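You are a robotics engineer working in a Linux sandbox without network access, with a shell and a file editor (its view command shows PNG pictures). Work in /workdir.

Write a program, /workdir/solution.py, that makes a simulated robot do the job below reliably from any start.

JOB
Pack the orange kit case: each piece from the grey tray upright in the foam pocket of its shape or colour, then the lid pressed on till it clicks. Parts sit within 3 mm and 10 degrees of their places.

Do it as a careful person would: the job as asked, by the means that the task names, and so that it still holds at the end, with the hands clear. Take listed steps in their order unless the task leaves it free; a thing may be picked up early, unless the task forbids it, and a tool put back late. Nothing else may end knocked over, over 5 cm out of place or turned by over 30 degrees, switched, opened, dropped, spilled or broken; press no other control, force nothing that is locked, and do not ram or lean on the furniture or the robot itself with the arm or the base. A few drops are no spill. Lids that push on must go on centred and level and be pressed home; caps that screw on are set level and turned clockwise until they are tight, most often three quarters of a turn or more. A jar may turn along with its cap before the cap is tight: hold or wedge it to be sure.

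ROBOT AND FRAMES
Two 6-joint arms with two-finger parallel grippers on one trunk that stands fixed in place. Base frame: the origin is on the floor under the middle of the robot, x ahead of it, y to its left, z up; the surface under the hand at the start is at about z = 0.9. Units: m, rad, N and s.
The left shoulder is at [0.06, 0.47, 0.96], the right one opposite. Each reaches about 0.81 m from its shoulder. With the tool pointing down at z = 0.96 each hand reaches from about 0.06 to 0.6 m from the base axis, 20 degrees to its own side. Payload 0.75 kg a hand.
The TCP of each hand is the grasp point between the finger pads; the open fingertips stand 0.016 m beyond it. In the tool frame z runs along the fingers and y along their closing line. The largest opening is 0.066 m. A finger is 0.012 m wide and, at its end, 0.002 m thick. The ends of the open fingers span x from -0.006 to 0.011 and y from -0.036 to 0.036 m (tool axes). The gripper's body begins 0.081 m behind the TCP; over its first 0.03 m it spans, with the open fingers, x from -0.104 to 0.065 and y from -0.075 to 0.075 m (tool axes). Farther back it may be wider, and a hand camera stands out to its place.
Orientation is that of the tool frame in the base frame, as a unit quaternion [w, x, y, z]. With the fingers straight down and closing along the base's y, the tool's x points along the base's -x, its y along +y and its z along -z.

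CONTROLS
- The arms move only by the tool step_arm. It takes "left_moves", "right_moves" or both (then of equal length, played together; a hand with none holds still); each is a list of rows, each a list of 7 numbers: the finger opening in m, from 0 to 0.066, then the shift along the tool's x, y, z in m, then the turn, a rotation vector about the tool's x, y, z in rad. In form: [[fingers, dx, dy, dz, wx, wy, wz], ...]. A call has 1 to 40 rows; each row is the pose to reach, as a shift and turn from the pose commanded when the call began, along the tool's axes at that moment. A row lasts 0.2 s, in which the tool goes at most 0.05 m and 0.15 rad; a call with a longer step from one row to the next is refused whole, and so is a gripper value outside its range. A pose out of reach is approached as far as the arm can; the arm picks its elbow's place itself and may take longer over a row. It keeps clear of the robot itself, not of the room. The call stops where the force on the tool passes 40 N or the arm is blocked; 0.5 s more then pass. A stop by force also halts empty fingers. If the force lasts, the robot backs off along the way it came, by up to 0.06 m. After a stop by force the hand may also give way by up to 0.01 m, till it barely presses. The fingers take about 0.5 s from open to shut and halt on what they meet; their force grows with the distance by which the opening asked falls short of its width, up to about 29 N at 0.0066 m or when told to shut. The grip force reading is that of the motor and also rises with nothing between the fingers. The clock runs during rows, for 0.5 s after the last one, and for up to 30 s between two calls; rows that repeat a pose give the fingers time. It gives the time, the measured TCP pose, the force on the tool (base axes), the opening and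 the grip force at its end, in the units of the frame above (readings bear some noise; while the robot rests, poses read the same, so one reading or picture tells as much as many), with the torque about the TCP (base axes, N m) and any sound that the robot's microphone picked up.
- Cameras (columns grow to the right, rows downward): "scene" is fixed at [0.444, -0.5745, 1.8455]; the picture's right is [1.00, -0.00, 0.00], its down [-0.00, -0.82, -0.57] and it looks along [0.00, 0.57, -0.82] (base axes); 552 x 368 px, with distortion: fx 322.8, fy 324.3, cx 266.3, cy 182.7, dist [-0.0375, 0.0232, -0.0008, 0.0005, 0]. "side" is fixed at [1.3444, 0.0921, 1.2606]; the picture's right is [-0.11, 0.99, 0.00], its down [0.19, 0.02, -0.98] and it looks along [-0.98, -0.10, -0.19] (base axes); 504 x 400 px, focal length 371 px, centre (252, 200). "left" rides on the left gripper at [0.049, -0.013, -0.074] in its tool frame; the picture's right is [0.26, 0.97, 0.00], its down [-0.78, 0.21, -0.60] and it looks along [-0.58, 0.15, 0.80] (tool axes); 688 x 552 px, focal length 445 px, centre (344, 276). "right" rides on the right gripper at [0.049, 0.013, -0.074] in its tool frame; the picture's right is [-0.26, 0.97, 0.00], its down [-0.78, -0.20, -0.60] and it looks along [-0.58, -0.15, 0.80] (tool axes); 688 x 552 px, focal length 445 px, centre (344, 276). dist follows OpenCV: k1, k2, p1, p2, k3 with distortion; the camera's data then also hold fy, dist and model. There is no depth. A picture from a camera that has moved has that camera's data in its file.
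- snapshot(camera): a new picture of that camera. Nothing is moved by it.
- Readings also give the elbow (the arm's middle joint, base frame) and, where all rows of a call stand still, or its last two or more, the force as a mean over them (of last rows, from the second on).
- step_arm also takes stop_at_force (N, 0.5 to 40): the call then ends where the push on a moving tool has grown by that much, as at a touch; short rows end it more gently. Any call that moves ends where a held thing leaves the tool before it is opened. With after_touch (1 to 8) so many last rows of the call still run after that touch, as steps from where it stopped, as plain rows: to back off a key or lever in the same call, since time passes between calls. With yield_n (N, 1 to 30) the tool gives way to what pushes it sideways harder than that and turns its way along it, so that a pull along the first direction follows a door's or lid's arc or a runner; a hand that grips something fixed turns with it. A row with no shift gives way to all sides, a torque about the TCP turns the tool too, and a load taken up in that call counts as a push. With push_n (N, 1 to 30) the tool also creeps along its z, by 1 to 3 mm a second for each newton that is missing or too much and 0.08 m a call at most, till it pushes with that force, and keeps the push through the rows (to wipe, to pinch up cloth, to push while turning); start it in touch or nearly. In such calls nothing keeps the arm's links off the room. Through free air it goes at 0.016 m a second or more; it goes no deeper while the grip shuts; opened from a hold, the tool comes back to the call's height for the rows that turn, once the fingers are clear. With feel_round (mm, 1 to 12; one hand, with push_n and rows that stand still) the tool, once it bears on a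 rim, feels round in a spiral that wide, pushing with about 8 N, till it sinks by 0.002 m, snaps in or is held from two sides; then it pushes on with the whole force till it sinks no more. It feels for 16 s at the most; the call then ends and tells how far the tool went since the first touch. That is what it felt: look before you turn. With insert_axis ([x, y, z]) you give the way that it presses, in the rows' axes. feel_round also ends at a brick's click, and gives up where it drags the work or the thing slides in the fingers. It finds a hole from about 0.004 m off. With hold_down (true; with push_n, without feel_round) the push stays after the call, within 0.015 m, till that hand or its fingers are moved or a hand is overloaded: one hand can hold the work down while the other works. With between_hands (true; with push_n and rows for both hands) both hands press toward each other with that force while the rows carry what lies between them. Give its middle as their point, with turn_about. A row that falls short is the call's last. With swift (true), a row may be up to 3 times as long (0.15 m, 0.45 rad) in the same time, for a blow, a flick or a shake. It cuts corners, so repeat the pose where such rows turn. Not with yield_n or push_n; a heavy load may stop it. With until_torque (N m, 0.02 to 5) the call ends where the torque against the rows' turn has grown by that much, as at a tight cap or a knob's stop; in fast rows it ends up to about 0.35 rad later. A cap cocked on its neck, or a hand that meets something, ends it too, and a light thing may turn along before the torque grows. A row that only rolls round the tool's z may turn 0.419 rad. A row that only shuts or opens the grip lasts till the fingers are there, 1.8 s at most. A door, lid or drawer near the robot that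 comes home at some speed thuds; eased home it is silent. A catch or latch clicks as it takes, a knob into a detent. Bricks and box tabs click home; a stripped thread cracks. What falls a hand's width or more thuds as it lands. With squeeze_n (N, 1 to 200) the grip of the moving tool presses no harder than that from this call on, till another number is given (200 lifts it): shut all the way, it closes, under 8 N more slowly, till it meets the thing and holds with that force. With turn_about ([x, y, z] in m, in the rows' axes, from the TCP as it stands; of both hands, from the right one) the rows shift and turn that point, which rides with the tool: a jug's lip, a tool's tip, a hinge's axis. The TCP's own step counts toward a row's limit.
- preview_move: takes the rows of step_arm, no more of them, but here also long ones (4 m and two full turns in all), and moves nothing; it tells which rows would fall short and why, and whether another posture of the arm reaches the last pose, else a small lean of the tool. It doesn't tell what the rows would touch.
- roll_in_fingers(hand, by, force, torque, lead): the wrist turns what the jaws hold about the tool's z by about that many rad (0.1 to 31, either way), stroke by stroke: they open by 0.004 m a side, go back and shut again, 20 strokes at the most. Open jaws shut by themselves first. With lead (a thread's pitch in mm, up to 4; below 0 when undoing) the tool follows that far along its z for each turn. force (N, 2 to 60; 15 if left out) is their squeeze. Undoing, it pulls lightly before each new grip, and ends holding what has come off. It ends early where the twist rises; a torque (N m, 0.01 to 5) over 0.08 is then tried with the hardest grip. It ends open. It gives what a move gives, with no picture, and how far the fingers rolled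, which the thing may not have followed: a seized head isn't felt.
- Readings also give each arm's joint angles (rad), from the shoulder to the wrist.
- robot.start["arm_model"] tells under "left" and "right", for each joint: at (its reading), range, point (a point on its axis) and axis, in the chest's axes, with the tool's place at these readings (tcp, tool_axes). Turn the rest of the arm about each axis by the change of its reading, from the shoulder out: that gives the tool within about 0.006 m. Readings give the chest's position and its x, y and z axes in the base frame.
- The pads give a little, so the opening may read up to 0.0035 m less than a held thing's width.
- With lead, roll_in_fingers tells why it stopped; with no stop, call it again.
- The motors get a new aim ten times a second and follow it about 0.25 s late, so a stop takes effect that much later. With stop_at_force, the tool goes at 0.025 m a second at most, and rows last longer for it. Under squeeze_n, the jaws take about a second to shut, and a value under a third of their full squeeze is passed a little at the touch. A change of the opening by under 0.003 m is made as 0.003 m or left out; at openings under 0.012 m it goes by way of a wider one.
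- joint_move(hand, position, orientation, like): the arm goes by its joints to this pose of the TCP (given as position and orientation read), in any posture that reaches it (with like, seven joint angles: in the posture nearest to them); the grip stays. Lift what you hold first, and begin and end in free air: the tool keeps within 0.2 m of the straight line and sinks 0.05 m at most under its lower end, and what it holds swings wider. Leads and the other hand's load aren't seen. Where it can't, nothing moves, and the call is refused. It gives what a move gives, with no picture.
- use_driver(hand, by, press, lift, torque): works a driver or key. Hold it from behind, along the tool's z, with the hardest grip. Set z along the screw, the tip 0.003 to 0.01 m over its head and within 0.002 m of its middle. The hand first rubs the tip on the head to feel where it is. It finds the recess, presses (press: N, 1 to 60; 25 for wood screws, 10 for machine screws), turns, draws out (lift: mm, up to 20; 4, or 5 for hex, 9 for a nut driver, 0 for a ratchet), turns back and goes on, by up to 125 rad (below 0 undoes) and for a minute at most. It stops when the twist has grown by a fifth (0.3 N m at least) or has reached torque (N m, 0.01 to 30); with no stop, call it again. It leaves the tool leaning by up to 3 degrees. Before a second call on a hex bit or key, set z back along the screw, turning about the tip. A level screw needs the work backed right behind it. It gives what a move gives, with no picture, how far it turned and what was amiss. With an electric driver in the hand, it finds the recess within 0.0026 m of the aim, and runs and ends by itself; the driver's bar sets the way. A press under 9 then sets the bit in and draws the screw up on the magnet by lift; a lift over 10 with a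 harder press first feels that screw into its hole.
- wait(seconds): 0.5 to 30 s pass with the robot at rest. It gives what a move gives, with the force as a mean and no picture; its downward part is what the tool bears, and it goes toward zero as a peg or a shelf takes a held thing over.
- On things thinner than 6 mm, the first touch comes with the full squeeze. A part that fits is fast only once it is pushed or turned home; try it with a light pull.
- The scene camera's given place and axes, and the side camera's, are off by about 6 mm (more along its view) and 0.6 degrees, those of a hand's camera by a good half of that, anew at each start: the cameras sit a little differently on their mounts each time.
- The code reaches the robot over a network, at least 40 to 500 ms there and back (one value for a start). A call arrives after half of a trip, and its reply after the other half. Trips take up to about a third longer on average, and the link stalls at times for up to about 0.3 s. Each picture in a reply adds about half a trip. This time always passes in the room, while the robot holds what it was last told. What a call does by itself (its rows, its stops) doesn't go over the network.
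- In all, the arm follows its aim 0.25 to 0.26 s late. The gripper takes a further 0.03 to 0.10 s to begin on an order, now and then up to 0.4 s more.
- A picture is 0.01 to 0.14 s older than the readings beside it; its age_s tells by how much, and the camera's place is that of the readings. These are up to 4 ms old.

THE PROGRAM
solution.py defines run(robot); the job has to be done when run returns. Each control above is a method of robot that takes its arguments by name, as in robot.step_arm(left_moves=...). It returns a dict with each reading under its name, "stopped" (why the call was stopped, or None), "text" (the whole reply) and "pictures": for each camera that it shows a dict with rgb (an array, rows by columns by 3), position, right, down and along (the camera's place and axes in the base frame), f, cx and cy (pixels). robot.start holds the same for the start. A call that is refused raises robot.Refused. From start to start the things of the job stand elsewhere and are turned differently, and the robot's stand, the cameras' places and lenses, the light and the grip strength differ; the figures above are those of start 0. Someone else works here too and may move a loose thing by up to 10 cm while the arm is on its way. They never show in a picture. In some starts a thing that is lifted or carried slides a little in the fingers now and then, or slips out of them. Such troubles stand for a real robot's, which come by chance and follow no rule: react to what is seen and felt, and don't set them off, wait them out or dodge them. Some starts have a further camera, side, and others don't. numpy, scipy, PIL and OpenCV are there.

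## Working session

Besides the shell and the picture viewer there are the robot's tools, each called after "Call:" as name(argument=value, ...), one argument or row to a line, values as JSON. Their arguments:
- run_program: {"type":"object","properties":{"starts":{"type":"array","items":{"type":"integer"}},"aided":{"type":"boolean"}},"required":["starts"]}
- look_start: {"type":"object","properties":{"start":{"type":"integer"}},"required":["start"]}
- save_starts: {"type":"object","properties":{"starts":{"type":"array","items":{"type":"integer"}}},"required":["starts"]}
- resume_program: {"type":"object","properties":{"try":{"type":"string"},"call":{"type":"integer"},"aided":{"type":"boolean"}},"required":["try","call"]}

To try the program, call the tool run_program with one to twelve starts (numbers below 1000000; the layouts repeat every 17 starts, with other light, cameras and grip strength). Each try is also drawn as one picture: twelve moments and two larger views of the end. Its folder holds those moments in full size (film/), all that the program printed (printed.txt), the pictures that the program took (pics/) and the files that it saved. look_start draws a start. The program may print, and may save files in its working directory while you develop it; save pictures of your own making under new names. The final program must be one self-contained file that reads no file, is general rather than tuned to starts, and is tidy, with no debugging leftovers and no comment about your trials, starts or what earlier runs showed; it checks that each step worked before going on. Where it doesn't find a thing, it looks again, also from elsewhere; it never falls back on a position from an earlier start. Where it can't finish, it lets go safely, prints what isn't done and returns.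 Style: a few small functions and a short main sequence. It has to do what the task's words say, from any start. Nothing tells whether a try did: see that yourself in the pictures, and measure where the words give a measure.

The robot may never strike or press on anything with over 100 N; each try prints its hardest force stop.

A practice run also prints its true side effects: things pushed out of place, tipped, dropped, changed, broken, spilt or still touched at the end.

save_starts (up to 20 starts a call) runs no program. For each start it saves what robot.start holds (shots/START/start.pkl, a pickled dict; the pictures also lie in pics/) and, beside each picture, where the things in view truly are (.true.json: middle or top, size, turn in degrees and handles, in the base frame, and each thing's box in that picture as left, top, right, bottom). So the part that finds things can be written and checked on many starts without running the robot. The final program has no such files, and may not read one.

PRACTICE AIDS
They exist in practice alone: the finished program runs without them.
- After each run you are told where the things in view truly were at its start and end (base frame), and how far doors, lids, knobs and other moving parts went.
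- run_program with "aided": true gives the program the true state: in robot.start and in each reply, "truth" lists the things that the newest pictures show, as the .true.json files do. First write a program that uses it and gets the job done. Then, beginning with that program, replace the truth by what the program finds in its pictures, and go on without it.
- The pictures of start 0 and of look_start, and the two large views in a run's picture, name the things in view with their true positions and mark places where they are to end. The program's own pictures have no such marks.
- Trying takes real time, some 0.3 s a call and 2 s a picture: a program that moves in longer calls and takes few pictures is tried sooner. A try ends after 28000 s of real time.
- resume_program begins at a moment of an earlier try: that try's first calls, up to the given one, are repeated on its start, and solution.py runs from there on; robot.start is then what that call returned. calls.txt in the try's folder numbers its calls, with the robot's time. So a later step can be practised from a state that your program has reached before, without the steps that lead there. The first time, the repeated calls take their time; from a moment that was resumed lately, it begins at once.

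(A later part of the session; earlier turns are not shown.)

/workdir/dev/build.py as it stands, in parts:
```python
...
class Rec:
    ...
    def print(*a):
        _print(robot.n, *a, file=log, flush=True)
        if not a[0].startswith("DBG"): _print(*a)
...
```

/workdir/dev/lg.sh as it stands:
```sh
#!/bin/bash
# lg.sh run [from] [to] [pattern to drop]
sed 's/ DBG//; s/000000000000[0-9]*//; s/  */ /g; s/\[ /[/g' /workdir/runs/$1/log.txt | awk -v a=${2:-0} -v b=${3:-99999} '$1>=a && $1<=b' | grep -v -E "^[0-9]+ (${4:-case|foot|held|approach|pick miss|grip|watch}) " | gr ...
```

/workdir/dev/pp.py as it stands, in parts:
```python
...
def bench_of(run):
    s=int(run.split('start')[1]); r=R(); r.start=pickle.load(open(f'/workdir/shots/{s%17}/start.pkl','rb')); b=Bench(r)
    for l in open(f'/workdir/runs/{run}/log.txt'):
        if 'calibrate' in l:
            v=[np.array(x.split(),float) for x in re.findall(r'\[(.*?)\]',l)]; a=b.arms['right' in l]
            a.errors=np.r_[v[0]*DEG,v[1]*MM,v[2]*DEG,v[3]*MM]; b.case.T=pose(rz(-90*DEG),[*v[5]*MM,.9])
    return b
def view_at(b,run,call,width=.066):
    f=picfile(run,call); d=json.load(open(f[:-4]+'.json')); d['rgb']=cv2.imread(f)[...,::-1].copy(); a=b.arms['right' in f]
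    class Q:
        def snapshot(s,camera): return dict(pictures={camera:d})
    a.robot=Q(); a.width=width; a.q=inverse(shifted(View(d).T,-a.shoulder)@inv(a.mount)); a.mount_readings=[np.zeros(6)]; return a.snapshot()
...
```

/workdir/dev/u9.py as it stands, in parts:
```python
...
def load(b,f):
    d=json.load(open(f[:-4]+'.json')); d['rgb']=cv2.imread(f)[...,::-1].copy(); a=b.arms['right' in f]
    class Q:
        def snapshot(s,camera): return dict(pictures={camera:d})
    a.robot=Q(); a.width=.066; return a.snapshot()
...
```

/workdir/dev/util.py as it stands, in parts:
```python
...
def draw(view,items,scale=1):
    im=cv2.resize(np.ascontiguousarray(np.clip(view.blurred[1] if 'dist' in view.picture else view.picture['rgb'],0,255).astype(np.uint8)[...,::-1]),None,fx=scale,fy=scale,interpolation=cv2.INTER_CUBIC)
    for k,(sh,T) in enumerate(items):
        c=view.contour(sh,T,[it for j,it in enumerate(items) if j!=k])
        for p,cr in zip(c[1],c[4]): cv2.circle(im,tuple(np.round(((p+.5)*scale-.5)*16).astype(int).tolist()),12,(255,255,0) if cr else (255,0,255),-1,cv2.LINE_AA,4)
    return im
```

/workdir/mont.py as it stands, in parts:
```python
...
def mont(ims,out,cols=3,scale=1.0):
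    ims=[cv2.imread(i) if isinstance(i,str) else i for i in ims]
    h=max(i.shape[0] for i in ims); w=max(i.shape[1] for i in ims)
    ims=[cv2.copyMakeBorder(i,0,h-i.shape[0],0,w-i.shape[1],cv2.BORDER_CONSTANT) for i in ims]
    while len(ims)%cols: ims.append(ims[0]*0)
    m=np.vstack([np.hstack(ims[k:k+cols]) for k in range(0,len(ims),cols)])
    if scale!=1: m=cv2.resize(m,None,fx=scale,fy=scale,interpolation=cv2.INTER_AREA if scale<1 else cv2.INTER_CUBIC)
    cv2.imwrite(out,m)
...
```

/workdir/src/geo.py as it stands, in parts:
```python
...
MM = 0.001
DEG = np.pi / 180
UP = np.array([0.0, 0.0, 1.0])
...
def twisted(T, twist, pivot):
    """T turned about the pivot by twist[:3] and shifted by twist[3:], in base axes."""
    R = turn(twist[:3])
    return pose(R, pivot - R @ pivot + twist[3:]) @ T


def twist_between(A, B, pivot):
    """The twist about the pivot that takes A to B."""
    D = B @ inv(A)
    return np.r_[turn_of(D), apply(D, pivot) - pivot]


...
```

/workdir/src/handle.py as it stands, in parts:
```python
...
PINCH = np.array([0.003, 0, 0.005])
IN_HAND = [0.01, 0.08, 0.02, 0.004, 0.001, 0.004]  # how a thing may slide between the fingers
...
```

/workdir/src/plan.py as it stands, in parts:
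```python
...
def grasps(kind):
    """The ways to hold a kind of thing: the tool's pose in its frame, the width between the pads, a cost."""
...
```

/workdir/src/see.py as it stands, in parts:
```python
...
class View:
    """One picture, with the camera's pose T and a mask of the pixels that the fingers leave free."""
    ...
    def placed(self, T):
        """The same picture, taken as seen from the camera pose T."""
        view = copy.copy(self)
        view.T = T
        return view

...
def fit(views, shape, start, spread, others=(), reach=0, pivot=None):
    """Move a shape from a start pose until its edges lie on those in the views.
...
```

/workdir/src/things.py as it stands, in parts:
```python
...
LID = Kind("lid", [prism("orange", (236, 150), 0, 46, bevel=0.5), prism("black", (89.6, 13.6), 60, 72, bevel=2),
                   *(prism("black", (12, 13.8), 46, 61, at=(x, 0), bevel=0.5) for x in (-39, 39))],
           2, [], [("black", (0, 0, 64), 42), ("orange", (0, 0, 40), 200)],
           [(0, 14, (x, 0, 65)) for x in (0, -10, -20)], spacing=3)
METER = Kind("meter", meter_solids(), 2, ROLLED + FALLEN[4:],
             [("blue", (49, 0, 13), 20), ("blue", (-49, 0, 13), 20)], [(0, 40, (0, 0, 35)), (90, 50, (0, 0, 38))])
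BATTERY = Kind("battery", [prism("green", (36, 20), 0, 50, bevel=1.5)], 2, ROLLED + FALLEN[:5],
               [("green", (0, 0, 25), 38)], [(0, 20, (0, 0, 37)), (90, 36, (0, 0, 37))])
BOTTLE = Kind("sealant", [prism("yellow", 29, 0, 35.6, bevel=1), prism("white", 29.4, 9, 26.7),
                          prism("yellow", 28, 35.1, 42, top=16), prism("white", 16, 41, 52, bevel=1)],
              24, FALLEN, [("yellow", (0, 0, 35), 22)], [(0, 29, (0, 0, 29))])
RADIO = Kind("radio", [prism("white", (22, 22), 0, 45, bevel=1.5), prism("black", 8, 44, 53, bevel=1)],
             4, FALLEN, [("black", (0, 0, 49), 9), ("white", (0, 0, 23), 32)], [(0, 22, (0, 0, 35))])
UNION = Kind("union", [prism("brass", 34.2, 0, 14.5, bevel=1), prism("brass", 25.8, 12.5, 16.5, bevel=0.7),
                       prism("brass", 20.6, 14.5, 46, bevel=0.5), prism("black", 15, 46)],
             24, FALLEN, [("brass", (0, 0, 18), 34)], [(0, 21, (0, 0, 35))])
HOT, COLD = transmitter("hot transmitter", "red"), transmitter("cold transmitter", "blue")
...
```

```bash
cd /workdir/dev; cat > u32.py <<'E'
from pp import *
import time,sys
np.set_printoptions(precision=1,suppress=True,linewidth=160)
K={k.name:k for k in (METER,BATTERY,BOTTLE,HOT,COLD,RADIO,UNION,LID)}
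cases=[]
for run in sorted(os.listdir('/workdir/runs')):
    if not run.startswith('032'): continue
    b=bench_of(run)
    for l in open(f'/workdir/runs/{run}/log.txt'):
        m=re.match(r'(\d+) DBG hop (.*) (left|right) slant (-?\d+) ([\d.]+)',l)
        if m:
            kind=K[m[2]]; a=b.arms[m[3]=='right']; w=float(m[5])
            g=[g for g in grasps(kind) if abs(g.width-w)<1e-6 and abs(np.arctan2(-(g.T[2,0]),-g.T[2,2])/DEG-int(m[4]))<1]
            held=inv(g[0].T)
        m=re.match(r'(\d+) DBG held (\D*) ([\d.]+) ([\d.]+) (\d+) \[(.*)\]',l)
        if m:
            held=twisted(held,np.array(m[6].split(),float)*([DEG]*3+[MM]*3),PINCH)
            q=max(float(m[3]),float(m[4]))
            if q<0.45:
                v=view_at(b,run,int(m[1]),w-.001); down=(v.T@inv(a.camera))[:3,:3].T@-UP; v=v.placed(a.camera)
                cases.append((run,int(m[1]),kind.name,q,held,down,v.picture,v.T,v.free))
pickle.dump(cases,open('held_cases.pkl','wb')); print(len(cases))
E
python u32.py
cat > u33.py <<'E'
from pp import *
import time,sys
np.set_printoptions(precision=1,suppress=True,linewidth=160)
K={k.name:k for k in (METER,BATTERY,BOTTLE,HOT,COLD,RADIO,UNION,LID)}
ims=[]
def merit(m): return m.quality*m.count**0.3
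for run,call,name,q,held,down,pic,T,free in pickle.load(open('held_cases.pkl','rb')):
    v=View(pic); v.T=T; v.free=free; shape=K[name].shape
    t=time.time()
    def near(T): return fit([v],shape,T,IN_HAND,reach=24,pivot=PINCH)
    m0=near(held)
    ms=[near(twisted(held,[0,p*DEG,0,x*MM,0,z*MM],PINCH)) for p in range(-30,31,10) for x in range(-10,16,5) for z in range(0,25,6)]
    ms=[near(m.T) for m in sorted(ms,key=merit)[-8:]]
    m=max(ms,key=merit)
    tw=twist_between(held,m.T,PINCH)/([DEG]*3+[MM]*3)
    if abs(tw).max()>4 or q<.3:
        print(run,call,name,q,round(m0.quality,2),m0.count,'->',round(m.quality,2),m.count,round(merit(m)/merit(m0),2),tw,down,round(time.time()-t,1))
        if merit(m)/merit(m0)>1.15: ims.append(draw(v,[(shape,m.T)],1))
mont(ims[-12:],'/workdir/v/a.png',4,.6)
E
python u33.py
```

```text
62
032_start0 148 hot transmitter 0.34 0.31 168 -> 0.35 180 1.13 [ 1.5 13.7 -3.6 -1.3  0.9  8.5] [0.4 0.  0.9] 3.0
032_start0 326 lid 0.43 0.4 125 -> 0.49 121 1.2 [ 0.2  0.   0.2 -6.9 -0.   7.9] [0.8 0.  0.6] 2.4
032_start11 313 sealant 0.36 0.2 237 -> 0.36 236 1.77 [ 0.1 -0.  -0.2 -1.3  0.1  7.8] [-0.  0.  1.] 3.3
032_start11 315 sealant 0.34 0.28 237 -> 0.33 237 1.19 [ 0.1 -0.1 -0.1 -1.2  0.   7.6] [ 0. -0.  1.] 3.4
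032_start11 362 lid 0.41 0.34 111 -> 0.43 107 1.25 [  0.8   0.3   2.2 -11.7  -2.2  14.4] [0.8 0.  0.6] 2.2
032_start12 138 hot transmitter 0.37 0.35 178 -> 0.36 169 1.01 [ 0.  15.1 -0.1  0.7 -0.3 -0.6] [ 0.6 -0.   0.8] 3.1
032_start12 268 cold transmitter 0.44 0.44 172 -> 0.44 172 1.0 [-0.1 -2.7 -0.  -0.   0.1  7.2] [ 0.1 -0.   1. ] 2.9
032_start12 270 cold transmitter 0.4 0.41 172 -> 0.41 172 1.0 [-0.1 -2.8 -0.1 -0.   0.3  7.1] [0.2 0.  1. ] 2.9
032_start3 77 meter 0.39 0.3 230 -> 0.47 245 1.59 [ 0.5  6.8  0.5 -9.9 -1.8 10.9] [-0.5 -0.3  0.8] 3.9
032_start3 79 meter 0.4 0.3 228 -> 0.48 229 1.62 [ 0.1  5.6  0.2 -3.7 -0.5  4.5] [-0.8 -0.   0.6] 3.8
032_start3 132 battery 0.26 0.29 96 -> 0.43 145 1.71 [  0.2 -26.8   0.7  16.   -0.2  24.6] [0.6 0.  0.8] 1.9
032_start3 134 battery 0.32 0.34 96 -> 0.67 143 2.24 [ -0.9 -27.   -0.1  16.1  -0.2  22.8] [ 0.2 -0.3  0.9] 2.0
032_start3 136 battery 0.3 0.29 95 -> 0.67 143 2.59 [  0.2 -26.7   0.2  16.4  -0.3  23.7] [ 0.6 -0.   0.8] 2.0
032_start3 144 battery 0.28 0.29 96 -> 0.76 140 2.91 [  1.3 -25.5   0.1  15.9   0.5  23.1] [ 0.1 -0.3  1. ] 1.9
032_start3 146 battery 0.26 0.31 66 -> 0.65 140 2.65 [  1.6 -29.3   0.   16.9  -0.7  23.9] [ 0.6 -0.   0.8] 1.9
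032_start3 157 battery 0.38 0.31 98 -> 0.77 137 2.73 [  0.7 -30.1   0.2  14.5  -0.4  24.4] [ 0.1 -0.3  1. ] 1.9
032_start3 159 battery 0.3 0.34 90 -> 0.75 129 2.42 [ -0.3 -24.1  -0.3  14.   -0.6  26.9] [ 0.7 -0.   0.7] 1.9
032_start3 170 battery 0.34 0.32 92 -> 0.74 136 2.6 [  0.1 -29.1   0.1  11.5  -0.9  26.4] [ 0.1 -0.2  1. ] 1.9
032_start3 172 battery 0.25 0.3 87 -> 0.69 135 2.61 [  0.1 -24.9   0.3  11.1  -0.9  28.5] [ 0.7 -0.   0.7] 1.9
032_start3 183 battery 0.24 0.37 82 -> 0.84 108 2.46 [-1.  -9.1 -1.  14.   0.3 25.9] [ 0.1 -0.2  1. ] 1.9
032_start3 190 battery 0.43 0.34 82 -> 0.67 110 2.14 [-1.2 -6.4 -0.4 14.5 -0.2 29.2] [0.5 0.  0.9] 1.9
032_start3 442 battery 0.42 0.41 85 -> 0.64 134 1.77 [ 1.6 32.2  3.3 -0.6 -1.5 20.7] [-0.8  0.   0.6] 1.9
032_start4 131 union 0.42 0.3 183 -> 0.43 188 1.43 [ 0.1 -0.2 -0.2  0.6  0.1  7.5] [-0.5 -0.3  0.8] 2.9
032_start4 180 battery 0.2 0.17 92 -> 0.47 68 2.59 [ -1.1 -42.9  -1.  -17.8   3.1  18.3] [ 0.1 -0.   1. ] 2.1
032_start4 321 hot transmitter 0.4 0.4 168 -> 0.4 169 1.01 [ 0.  -0.1 -0.  -1.4 -0.   6.1] [0.1 0.  1. ] 3.0
032_start4 323 hot transmitter 0.23 0.32 173 -> 0.34 175 1.08 [-0.   8.6 -0.2 -0.5 -0.1  3.3] [ 0.1 -0.   1. ] 2.9
032_start5 178 hot transmitter 0.33 0.33 159 -> 0.36 164 1.11 [ 0.4 28.5 -1.1 -4.2  0.5 14.3] [0.4 0.  0.9] 3.0
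032_start5 188 hot transmitter 0.32 0.32 157 -> 0.37 153 1.14 [ 0.5 29.2 -1.2 -3.2  0.4 12.6] [0.4 0.  0.9] 2.9
032_start6 142 sealant 0.44 0.43 228 -> 0.44 231 1.02 [ 0.1 -0.2  0.   1.   0.   8.3] [0.1 0.  1. ] 3.3
032_start6 195 cold transmitter 0.41 0.41 159 -> 0.47 113 1.03 [  0.4 -14.8   2.3  -3.6  -0.7   2.5] [0.1 0.  1. ] 2.9
032_start6 311 lid 0.44 0.48 100 -> 0.56 73 1.07 [-0.1  0.   0.1 16.7 -0.1 -4.7] [0.3 0.  1. ] 2.4
032_start7 216 cold transmitter 0.33 0.33 137 -> 0.39 152 1.23 [-0.8 16.   1.   0.2  0.4 -1.9] [ 0.2 -0.   1. ] 2.7
032_start8 344 lid 0.42 0.45 73 -> 0.5 64 1.07 [-0.4 -0.8 -0.3  7.2 -0.6 -1.4] [ 0.3 -0.   0.9] 2.3
032_start9 187 sealant 0.41 0.42 204 -> 0.42 205 1.01 [-0.8  3.   0.2 -1.5 -0.4  6.4] [ 0. -0.  1.] 3.0
032_start9 339 cold transmitter 0.4 0.32 160 -> 0.41 164 1.29 [-0.   0.2  0.2  0.2  0.   7.1] [ 0.9 -0.   0.4] 2.5
032_start9 362 lid 0.2 0.22 89 -> 0.31 63 1.27 [-1.3  0.5  0.4 13.9  0.5 -7.8] [0.3 0.  0.9] 2.2
```

View /workdir/v/a.png

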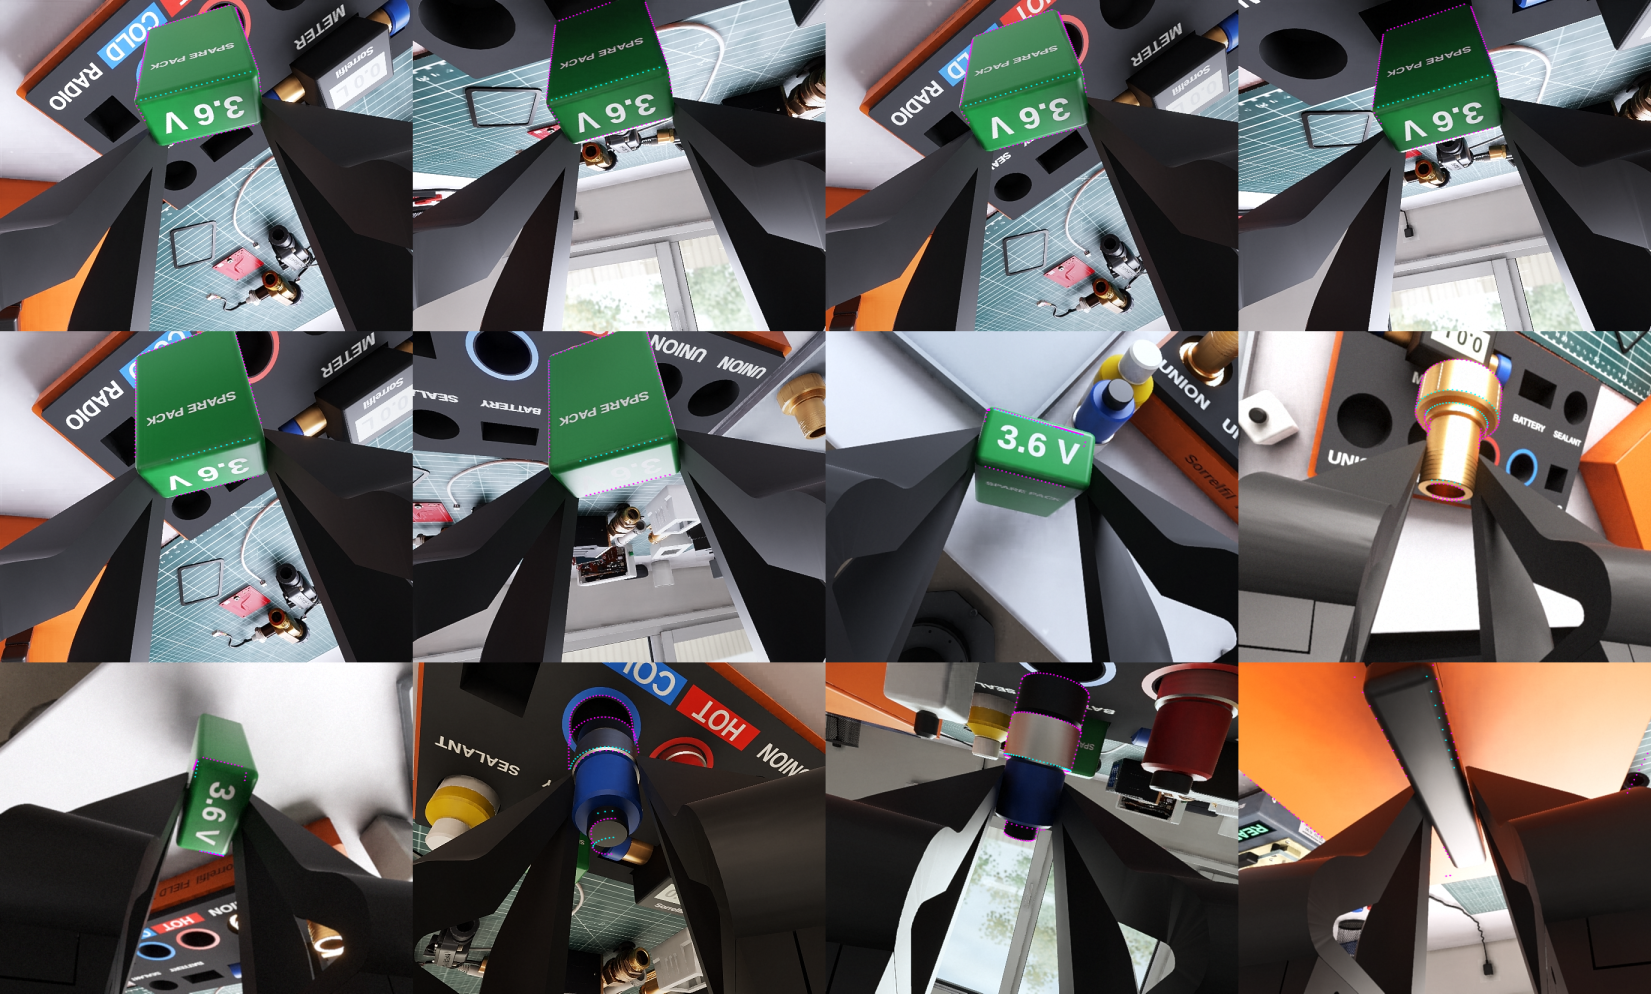

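```bash
cd /workdir; dev/lg.sh 032_start3 66 101 xx; dev/lg.sh 032_start4 312 333 xx;  dev/lg.sh 032_start9 355 375 xx
```

```text
66 locate meter 0.53 565 False [375.4 54.6 923.1] 0.2
68 locate meter 0.7 614 True [375.5 54.1 922.9] 0.0
68 hop meter left slant -50 0.05 9.3 True [558.2 10.1]
70 approach 0.55 466 [-0. 0.4 0.2 -0.1 -0.2 0.2]
72 pick miss [0.4 0.6 0.1]
73 grip 0.0496 0.05 32.8 [0.6 0.6 -0.2]
75 held meter 0.46 0.46 217 [-0.3 0.1 -0.1 0.5 0.3 -0.2]
77 held meter 0.39 0.39 216 [-0.4 0.4 -0. -0. 0. 0.1]
77 case 0.59 485 0.59 485 [0.2 -0.1 0. -0.1 0.2 0.5]
79 held meter 0.37 0.4 216 [0.3 0.9 -0.2 -0.2 0.1 -1.3]
79 case 0.61 679 0.69 194 [0.1 -0. -0. 0.1 -0. 0.4]
84 foot [0.1 0.2 2.7] [0. 0.2 -0.1] [-1.4 3. -2.3]
85 foot [-0.1 1.6 0.6] [-0.4 -0.9 0. ] [2.2 -3.5 1.2]
85 foot [-0.1 1.6 0.6] [-0.4 -0.9 0. ] [2.2 -3.5 1.2]
85 foot [-0.1 1.6 0.6] [-0.4 -0.9 0. ] [2.2 -3.5 1.2]
87 held meter 0.35 0.66 233 [0.3 5.1 0. -0.5 -0.2 2.6]
87 case 0.58 508 0.58 508 [0.1 -0. 0. -0.3 -0. 0.4]
89 held meter 0.64 0.63 232 [0.3 -0.1 0.1 -0.2 -0.1 0.4]
89 case 0.56 735 0.69 220 [-0. 0.4 0.1 0.2 -0.2 0.3]
90 foot [0.5 -0.1 5.3] [0. -0.1 0. ] [-0.5 0.5 -3. ]
91 foot [0.5 1.2 -1.3] [-0.3 -0.5 0.1] [1.4 -1.6 -1.6]
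92 STOP step_arm stopped in row 5 (left hand): it sank and bears again, or is held from two sides; the commanded pose is now the measured one
92 foot [0.6 3.9 -19.7] [-0.7 -2.1 0.2] [0.2 -1.6 3.2]
93 foot [-1. 2.3 -19.3] [-0.2 -0.2 -0.2] [-0.4 2.4 -0.6]
99 case 0.69 875 0.69 871 [0. -0.2 -0.1 -0.1 0.6 0.6]
101 case 0.77 1140 0.77 1140 [0. -0.3 -0.1 -0.1 -0.2 0.1]
101 seated meter 0.63 673 [0.1 -0.4 -0.1 1.3 1. -0.5]
312 locate hot transmitter 0.56 255 True [309. 5.6 925.4] 0.0
312 hop hot transmitter right slant 5 0.021 7.5 True [430.5 -78.1]
314 approach 0.54 256 [-0.1 0.2 -0.3 -0.3 0.2 0.1]
316 pick miss [0.1 -1.3 -1.2]
317 grip 0.0196 0.021 31.5 [-0.4 -1.1 -1.4]
319 held hot transmitter 0.51 0.5 164 [0. -0.2 -0. -0.7 -0.2 -0.8]
321 held hot transmitter 0.38 0.4 163 [0.3 -0.9 -0. 0.7 0.2 -1. ]
321 case 0.65 189 0.65 189 [0. -0.2 -0.1 -0.9 -0.7 0.4]
323 held hot transmitter 0.19 0.23 165 [-0.3 1.7 0.1 0.9 0.1 -1.5]
323 case 0.63 229 0.59 42 [0. -0.2 0. 0.1 0.2 0. ]
325 foot [-0.6 -1. 4.9] [-0.1 0.2 -0. ] [2.7 3. 0.5]
326 foot [0.6 0. -9.9] [0.1 -0.3 0. ] [2.4 2. -0.2]
326 foot [0.6 0. -9.9] [0.1 -0.3 0. ] [2.4 2. -0.2]
327 foot [0.5 0.4 -15.7] [0.1 -0.3 -0. ] [0. -0.6 1.6]
331 case 0.65 190 0.65 190 [0. 0. 0.1 -0.1 -0.6 0.2]
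333 case 0.75 115 0.75 115 [0.2 -0.1 0.1 0.5 1. -0.2]
333 seated hot transmitter 0.59 200 [-0.4 0.6 0.2 -0.1 0.8 0.4]
355 locate lid 0.32 336 True [490.3 -321.3 938.8] 0.0
355 hop lid right slant 20 0.014 5.5 True [464.8 -77.7]
357 approach 0.31 174 [0. -0.5 -0.7 2.2 0.8 -1.1]
359 pick miss [0.3 0.5 0.4]
360 grip 0.0154 0.014 30.1 [0.8 -0.6 -0.4]
362 held lid 0.16 0.2 98 [-1. 0. 0.6 -0.2 -0.1 -1.1]
364 case 0.69 748 0.69 748 [-0.1 -0.2 0. 0.5 -0.8 0.1]
368 watch 0.53 463 [1.4 -0.3 0.5 0.6 -1.9 -3. ]
368 case 0.59 597 0.59 597 [-0.1 -0.2 0. 0.3 -0.1 -0.1]
368 rim [2.1 1.6 67.1] [69.3 70.6 63.7 65. ]
370 watch 0.37 497 [-0.1 0.3 -0.2 0.2 -0.4 -0.3]
370 case 0.77 299 0.77 299 [-0.1 -0.1 -0. 0.6 -0.5 -1.5]
370 rim [-3.6 -4.7 42.2] [34.7 40.9 43.6 49.8]
372 watch 0.37 498 [-0. -0.1 0.2 0.3 0.2 -0. ]
372 case 0.79 273 0.79 273 [-0.1 -0.1 0. 0. 0. -1.5]
372 rim [-3.4 -3.7 39.6] [32. 39.3 40. 47.3]
374 watch 0.34 512 [-1.1 0.9 -0.5 -1.1 -1.9 0.3]
374 case 0.79 270 0.79 270 [0.1 -0.2 0.1 0.1 -0.2 -1.3]
374 rim [-0.7 -0.6 25.2] [25.5 25. 25.4 24.9]
375 press 10 [0.4 0.3 4.6] [0. -0.1 -0.2 -0.2 -0.1 0.1] False
```

```bash
cd /workdir/dev; cat > u34.py <<'E'
from pp import *
import time,sys
np.set_printoptions(precision=1,suppress=True,linewidth=160)
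K={k.name:k for k in (METER,BATTERY,BOTTLE,HOT,COLD,RADIO,UNION,LID)}
ims=[]
def merit(m): return m.quality*m.count**0.3
for run,call,name,q,held,down,pic,T,free in pickle.load(open('held_cases.pkl','rb')):
    if (run,call) not in (('032_start4',180),): continue
    v=View(pic); v.T=T; v.free=free; shape=K[name].shape
    def near(T): return fit([v],shape,T,IN_HAND,reach=24,pivot=PINCH)
    ms=[near(twisted(held,[0,p*DEG,0,x*MM,0,z*MM],PINCH)) for p in range(-30,31,10) for x in range(-10,16,5) for z in range(0,25,6)]
    ms=[near(m.T) for m in sorted(ms,key=merit)[-30:]]
    for m in sorted(ms,key=merit)[::-1][:20]:
        print(round(m.quality,2),m.count,twist_between(held,m.T,PINCH)/([DEG]*3+[MM]*3))
    ims.append(draw(v,[(shape,held)],1))
    for z in (10,16):
        m=near(twisted(held,[0,0,0,0,0,z*MM],PINCH)); print(round(m.quality,2),m.count,twist_between(held,m.T,PINCH)/([DEG]*3+[MM]*3))
        ims.append(draw(v,[(shape,m.T)],1))
    ims.append(np.dstack([v.colours[2]]*2+[v.free*128]))
mont(ims[-12:],'/workdir/v/a.png',2,1)
E
python u34.py
```

```text
0.47 68 [ -1.1 -42.9  -1.  -17.8   3.1  18.3]
0.47 69 [ -1.2 -42.9  -0.9 -17.9   3.   18.4]
0.36 110 [ -1.7 -23.7   1.   -9.7   3.3  13.6]
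0.37 77 [ -1.7 -42.8  -1.5  -7.3   2.8   6.1]
0.3 111 [ -0.2 -23.9   1.3  -2.8   2.7  -4.1]
0.29 112 [  0.  -23.9   1.1  -2.4   2.8  -4.9]
0.41 34 [ -0.9 -41.4  -0.3 -10.1   1.4  -0.4]
0.41 34 [ -0.9 -41.3  -0.2 -10.1   1.3  -0.5]
0.28 119 [ -1.9 -10.2   0.3  -5.1   3.3  17.4]
0.4 33 [ -0.9 -42.7  -0.3 -10.1   1.3  -1.3]
0.27 119 [ -1.7 -10.1   0.1  -5.    3.4  17.3]
0.4 33 [ -0.8 -41.8  -0.2 -10.1   1.3  -0.7]
0.27 119 [ -1.9 -10.   -0.   -4.9   3.4  17.3]
0.27 118 [ -1.3 -11.7   0.1  -6.1   3.5  18.1]
0.39 34 [ -1.  -41.9  -0.5 -12.2   1.8   4.6]
0.28 104 [ -0.  -23.8   1.3 -13.1   0.8  22.2]
0.28 104 [  0.  -23.8   1.3 -13.1   0.8  22.2]
0.26 116 [ 0.  -0.4 -1.  -0.   0.5 13.2]
0.27 105 [  0.2 -23.8   1.7  -7.1   0.4   7. ]
0.25 119 [-0.4 -1.4  1.1 -3.5  2.6 17.2]
0.21 115 [-0.1  0.1 -0.3  0.2  0.1 11.3]
0.26 117 [-0.1 -0.5 -0.6  0.   0.3 13.2]
```

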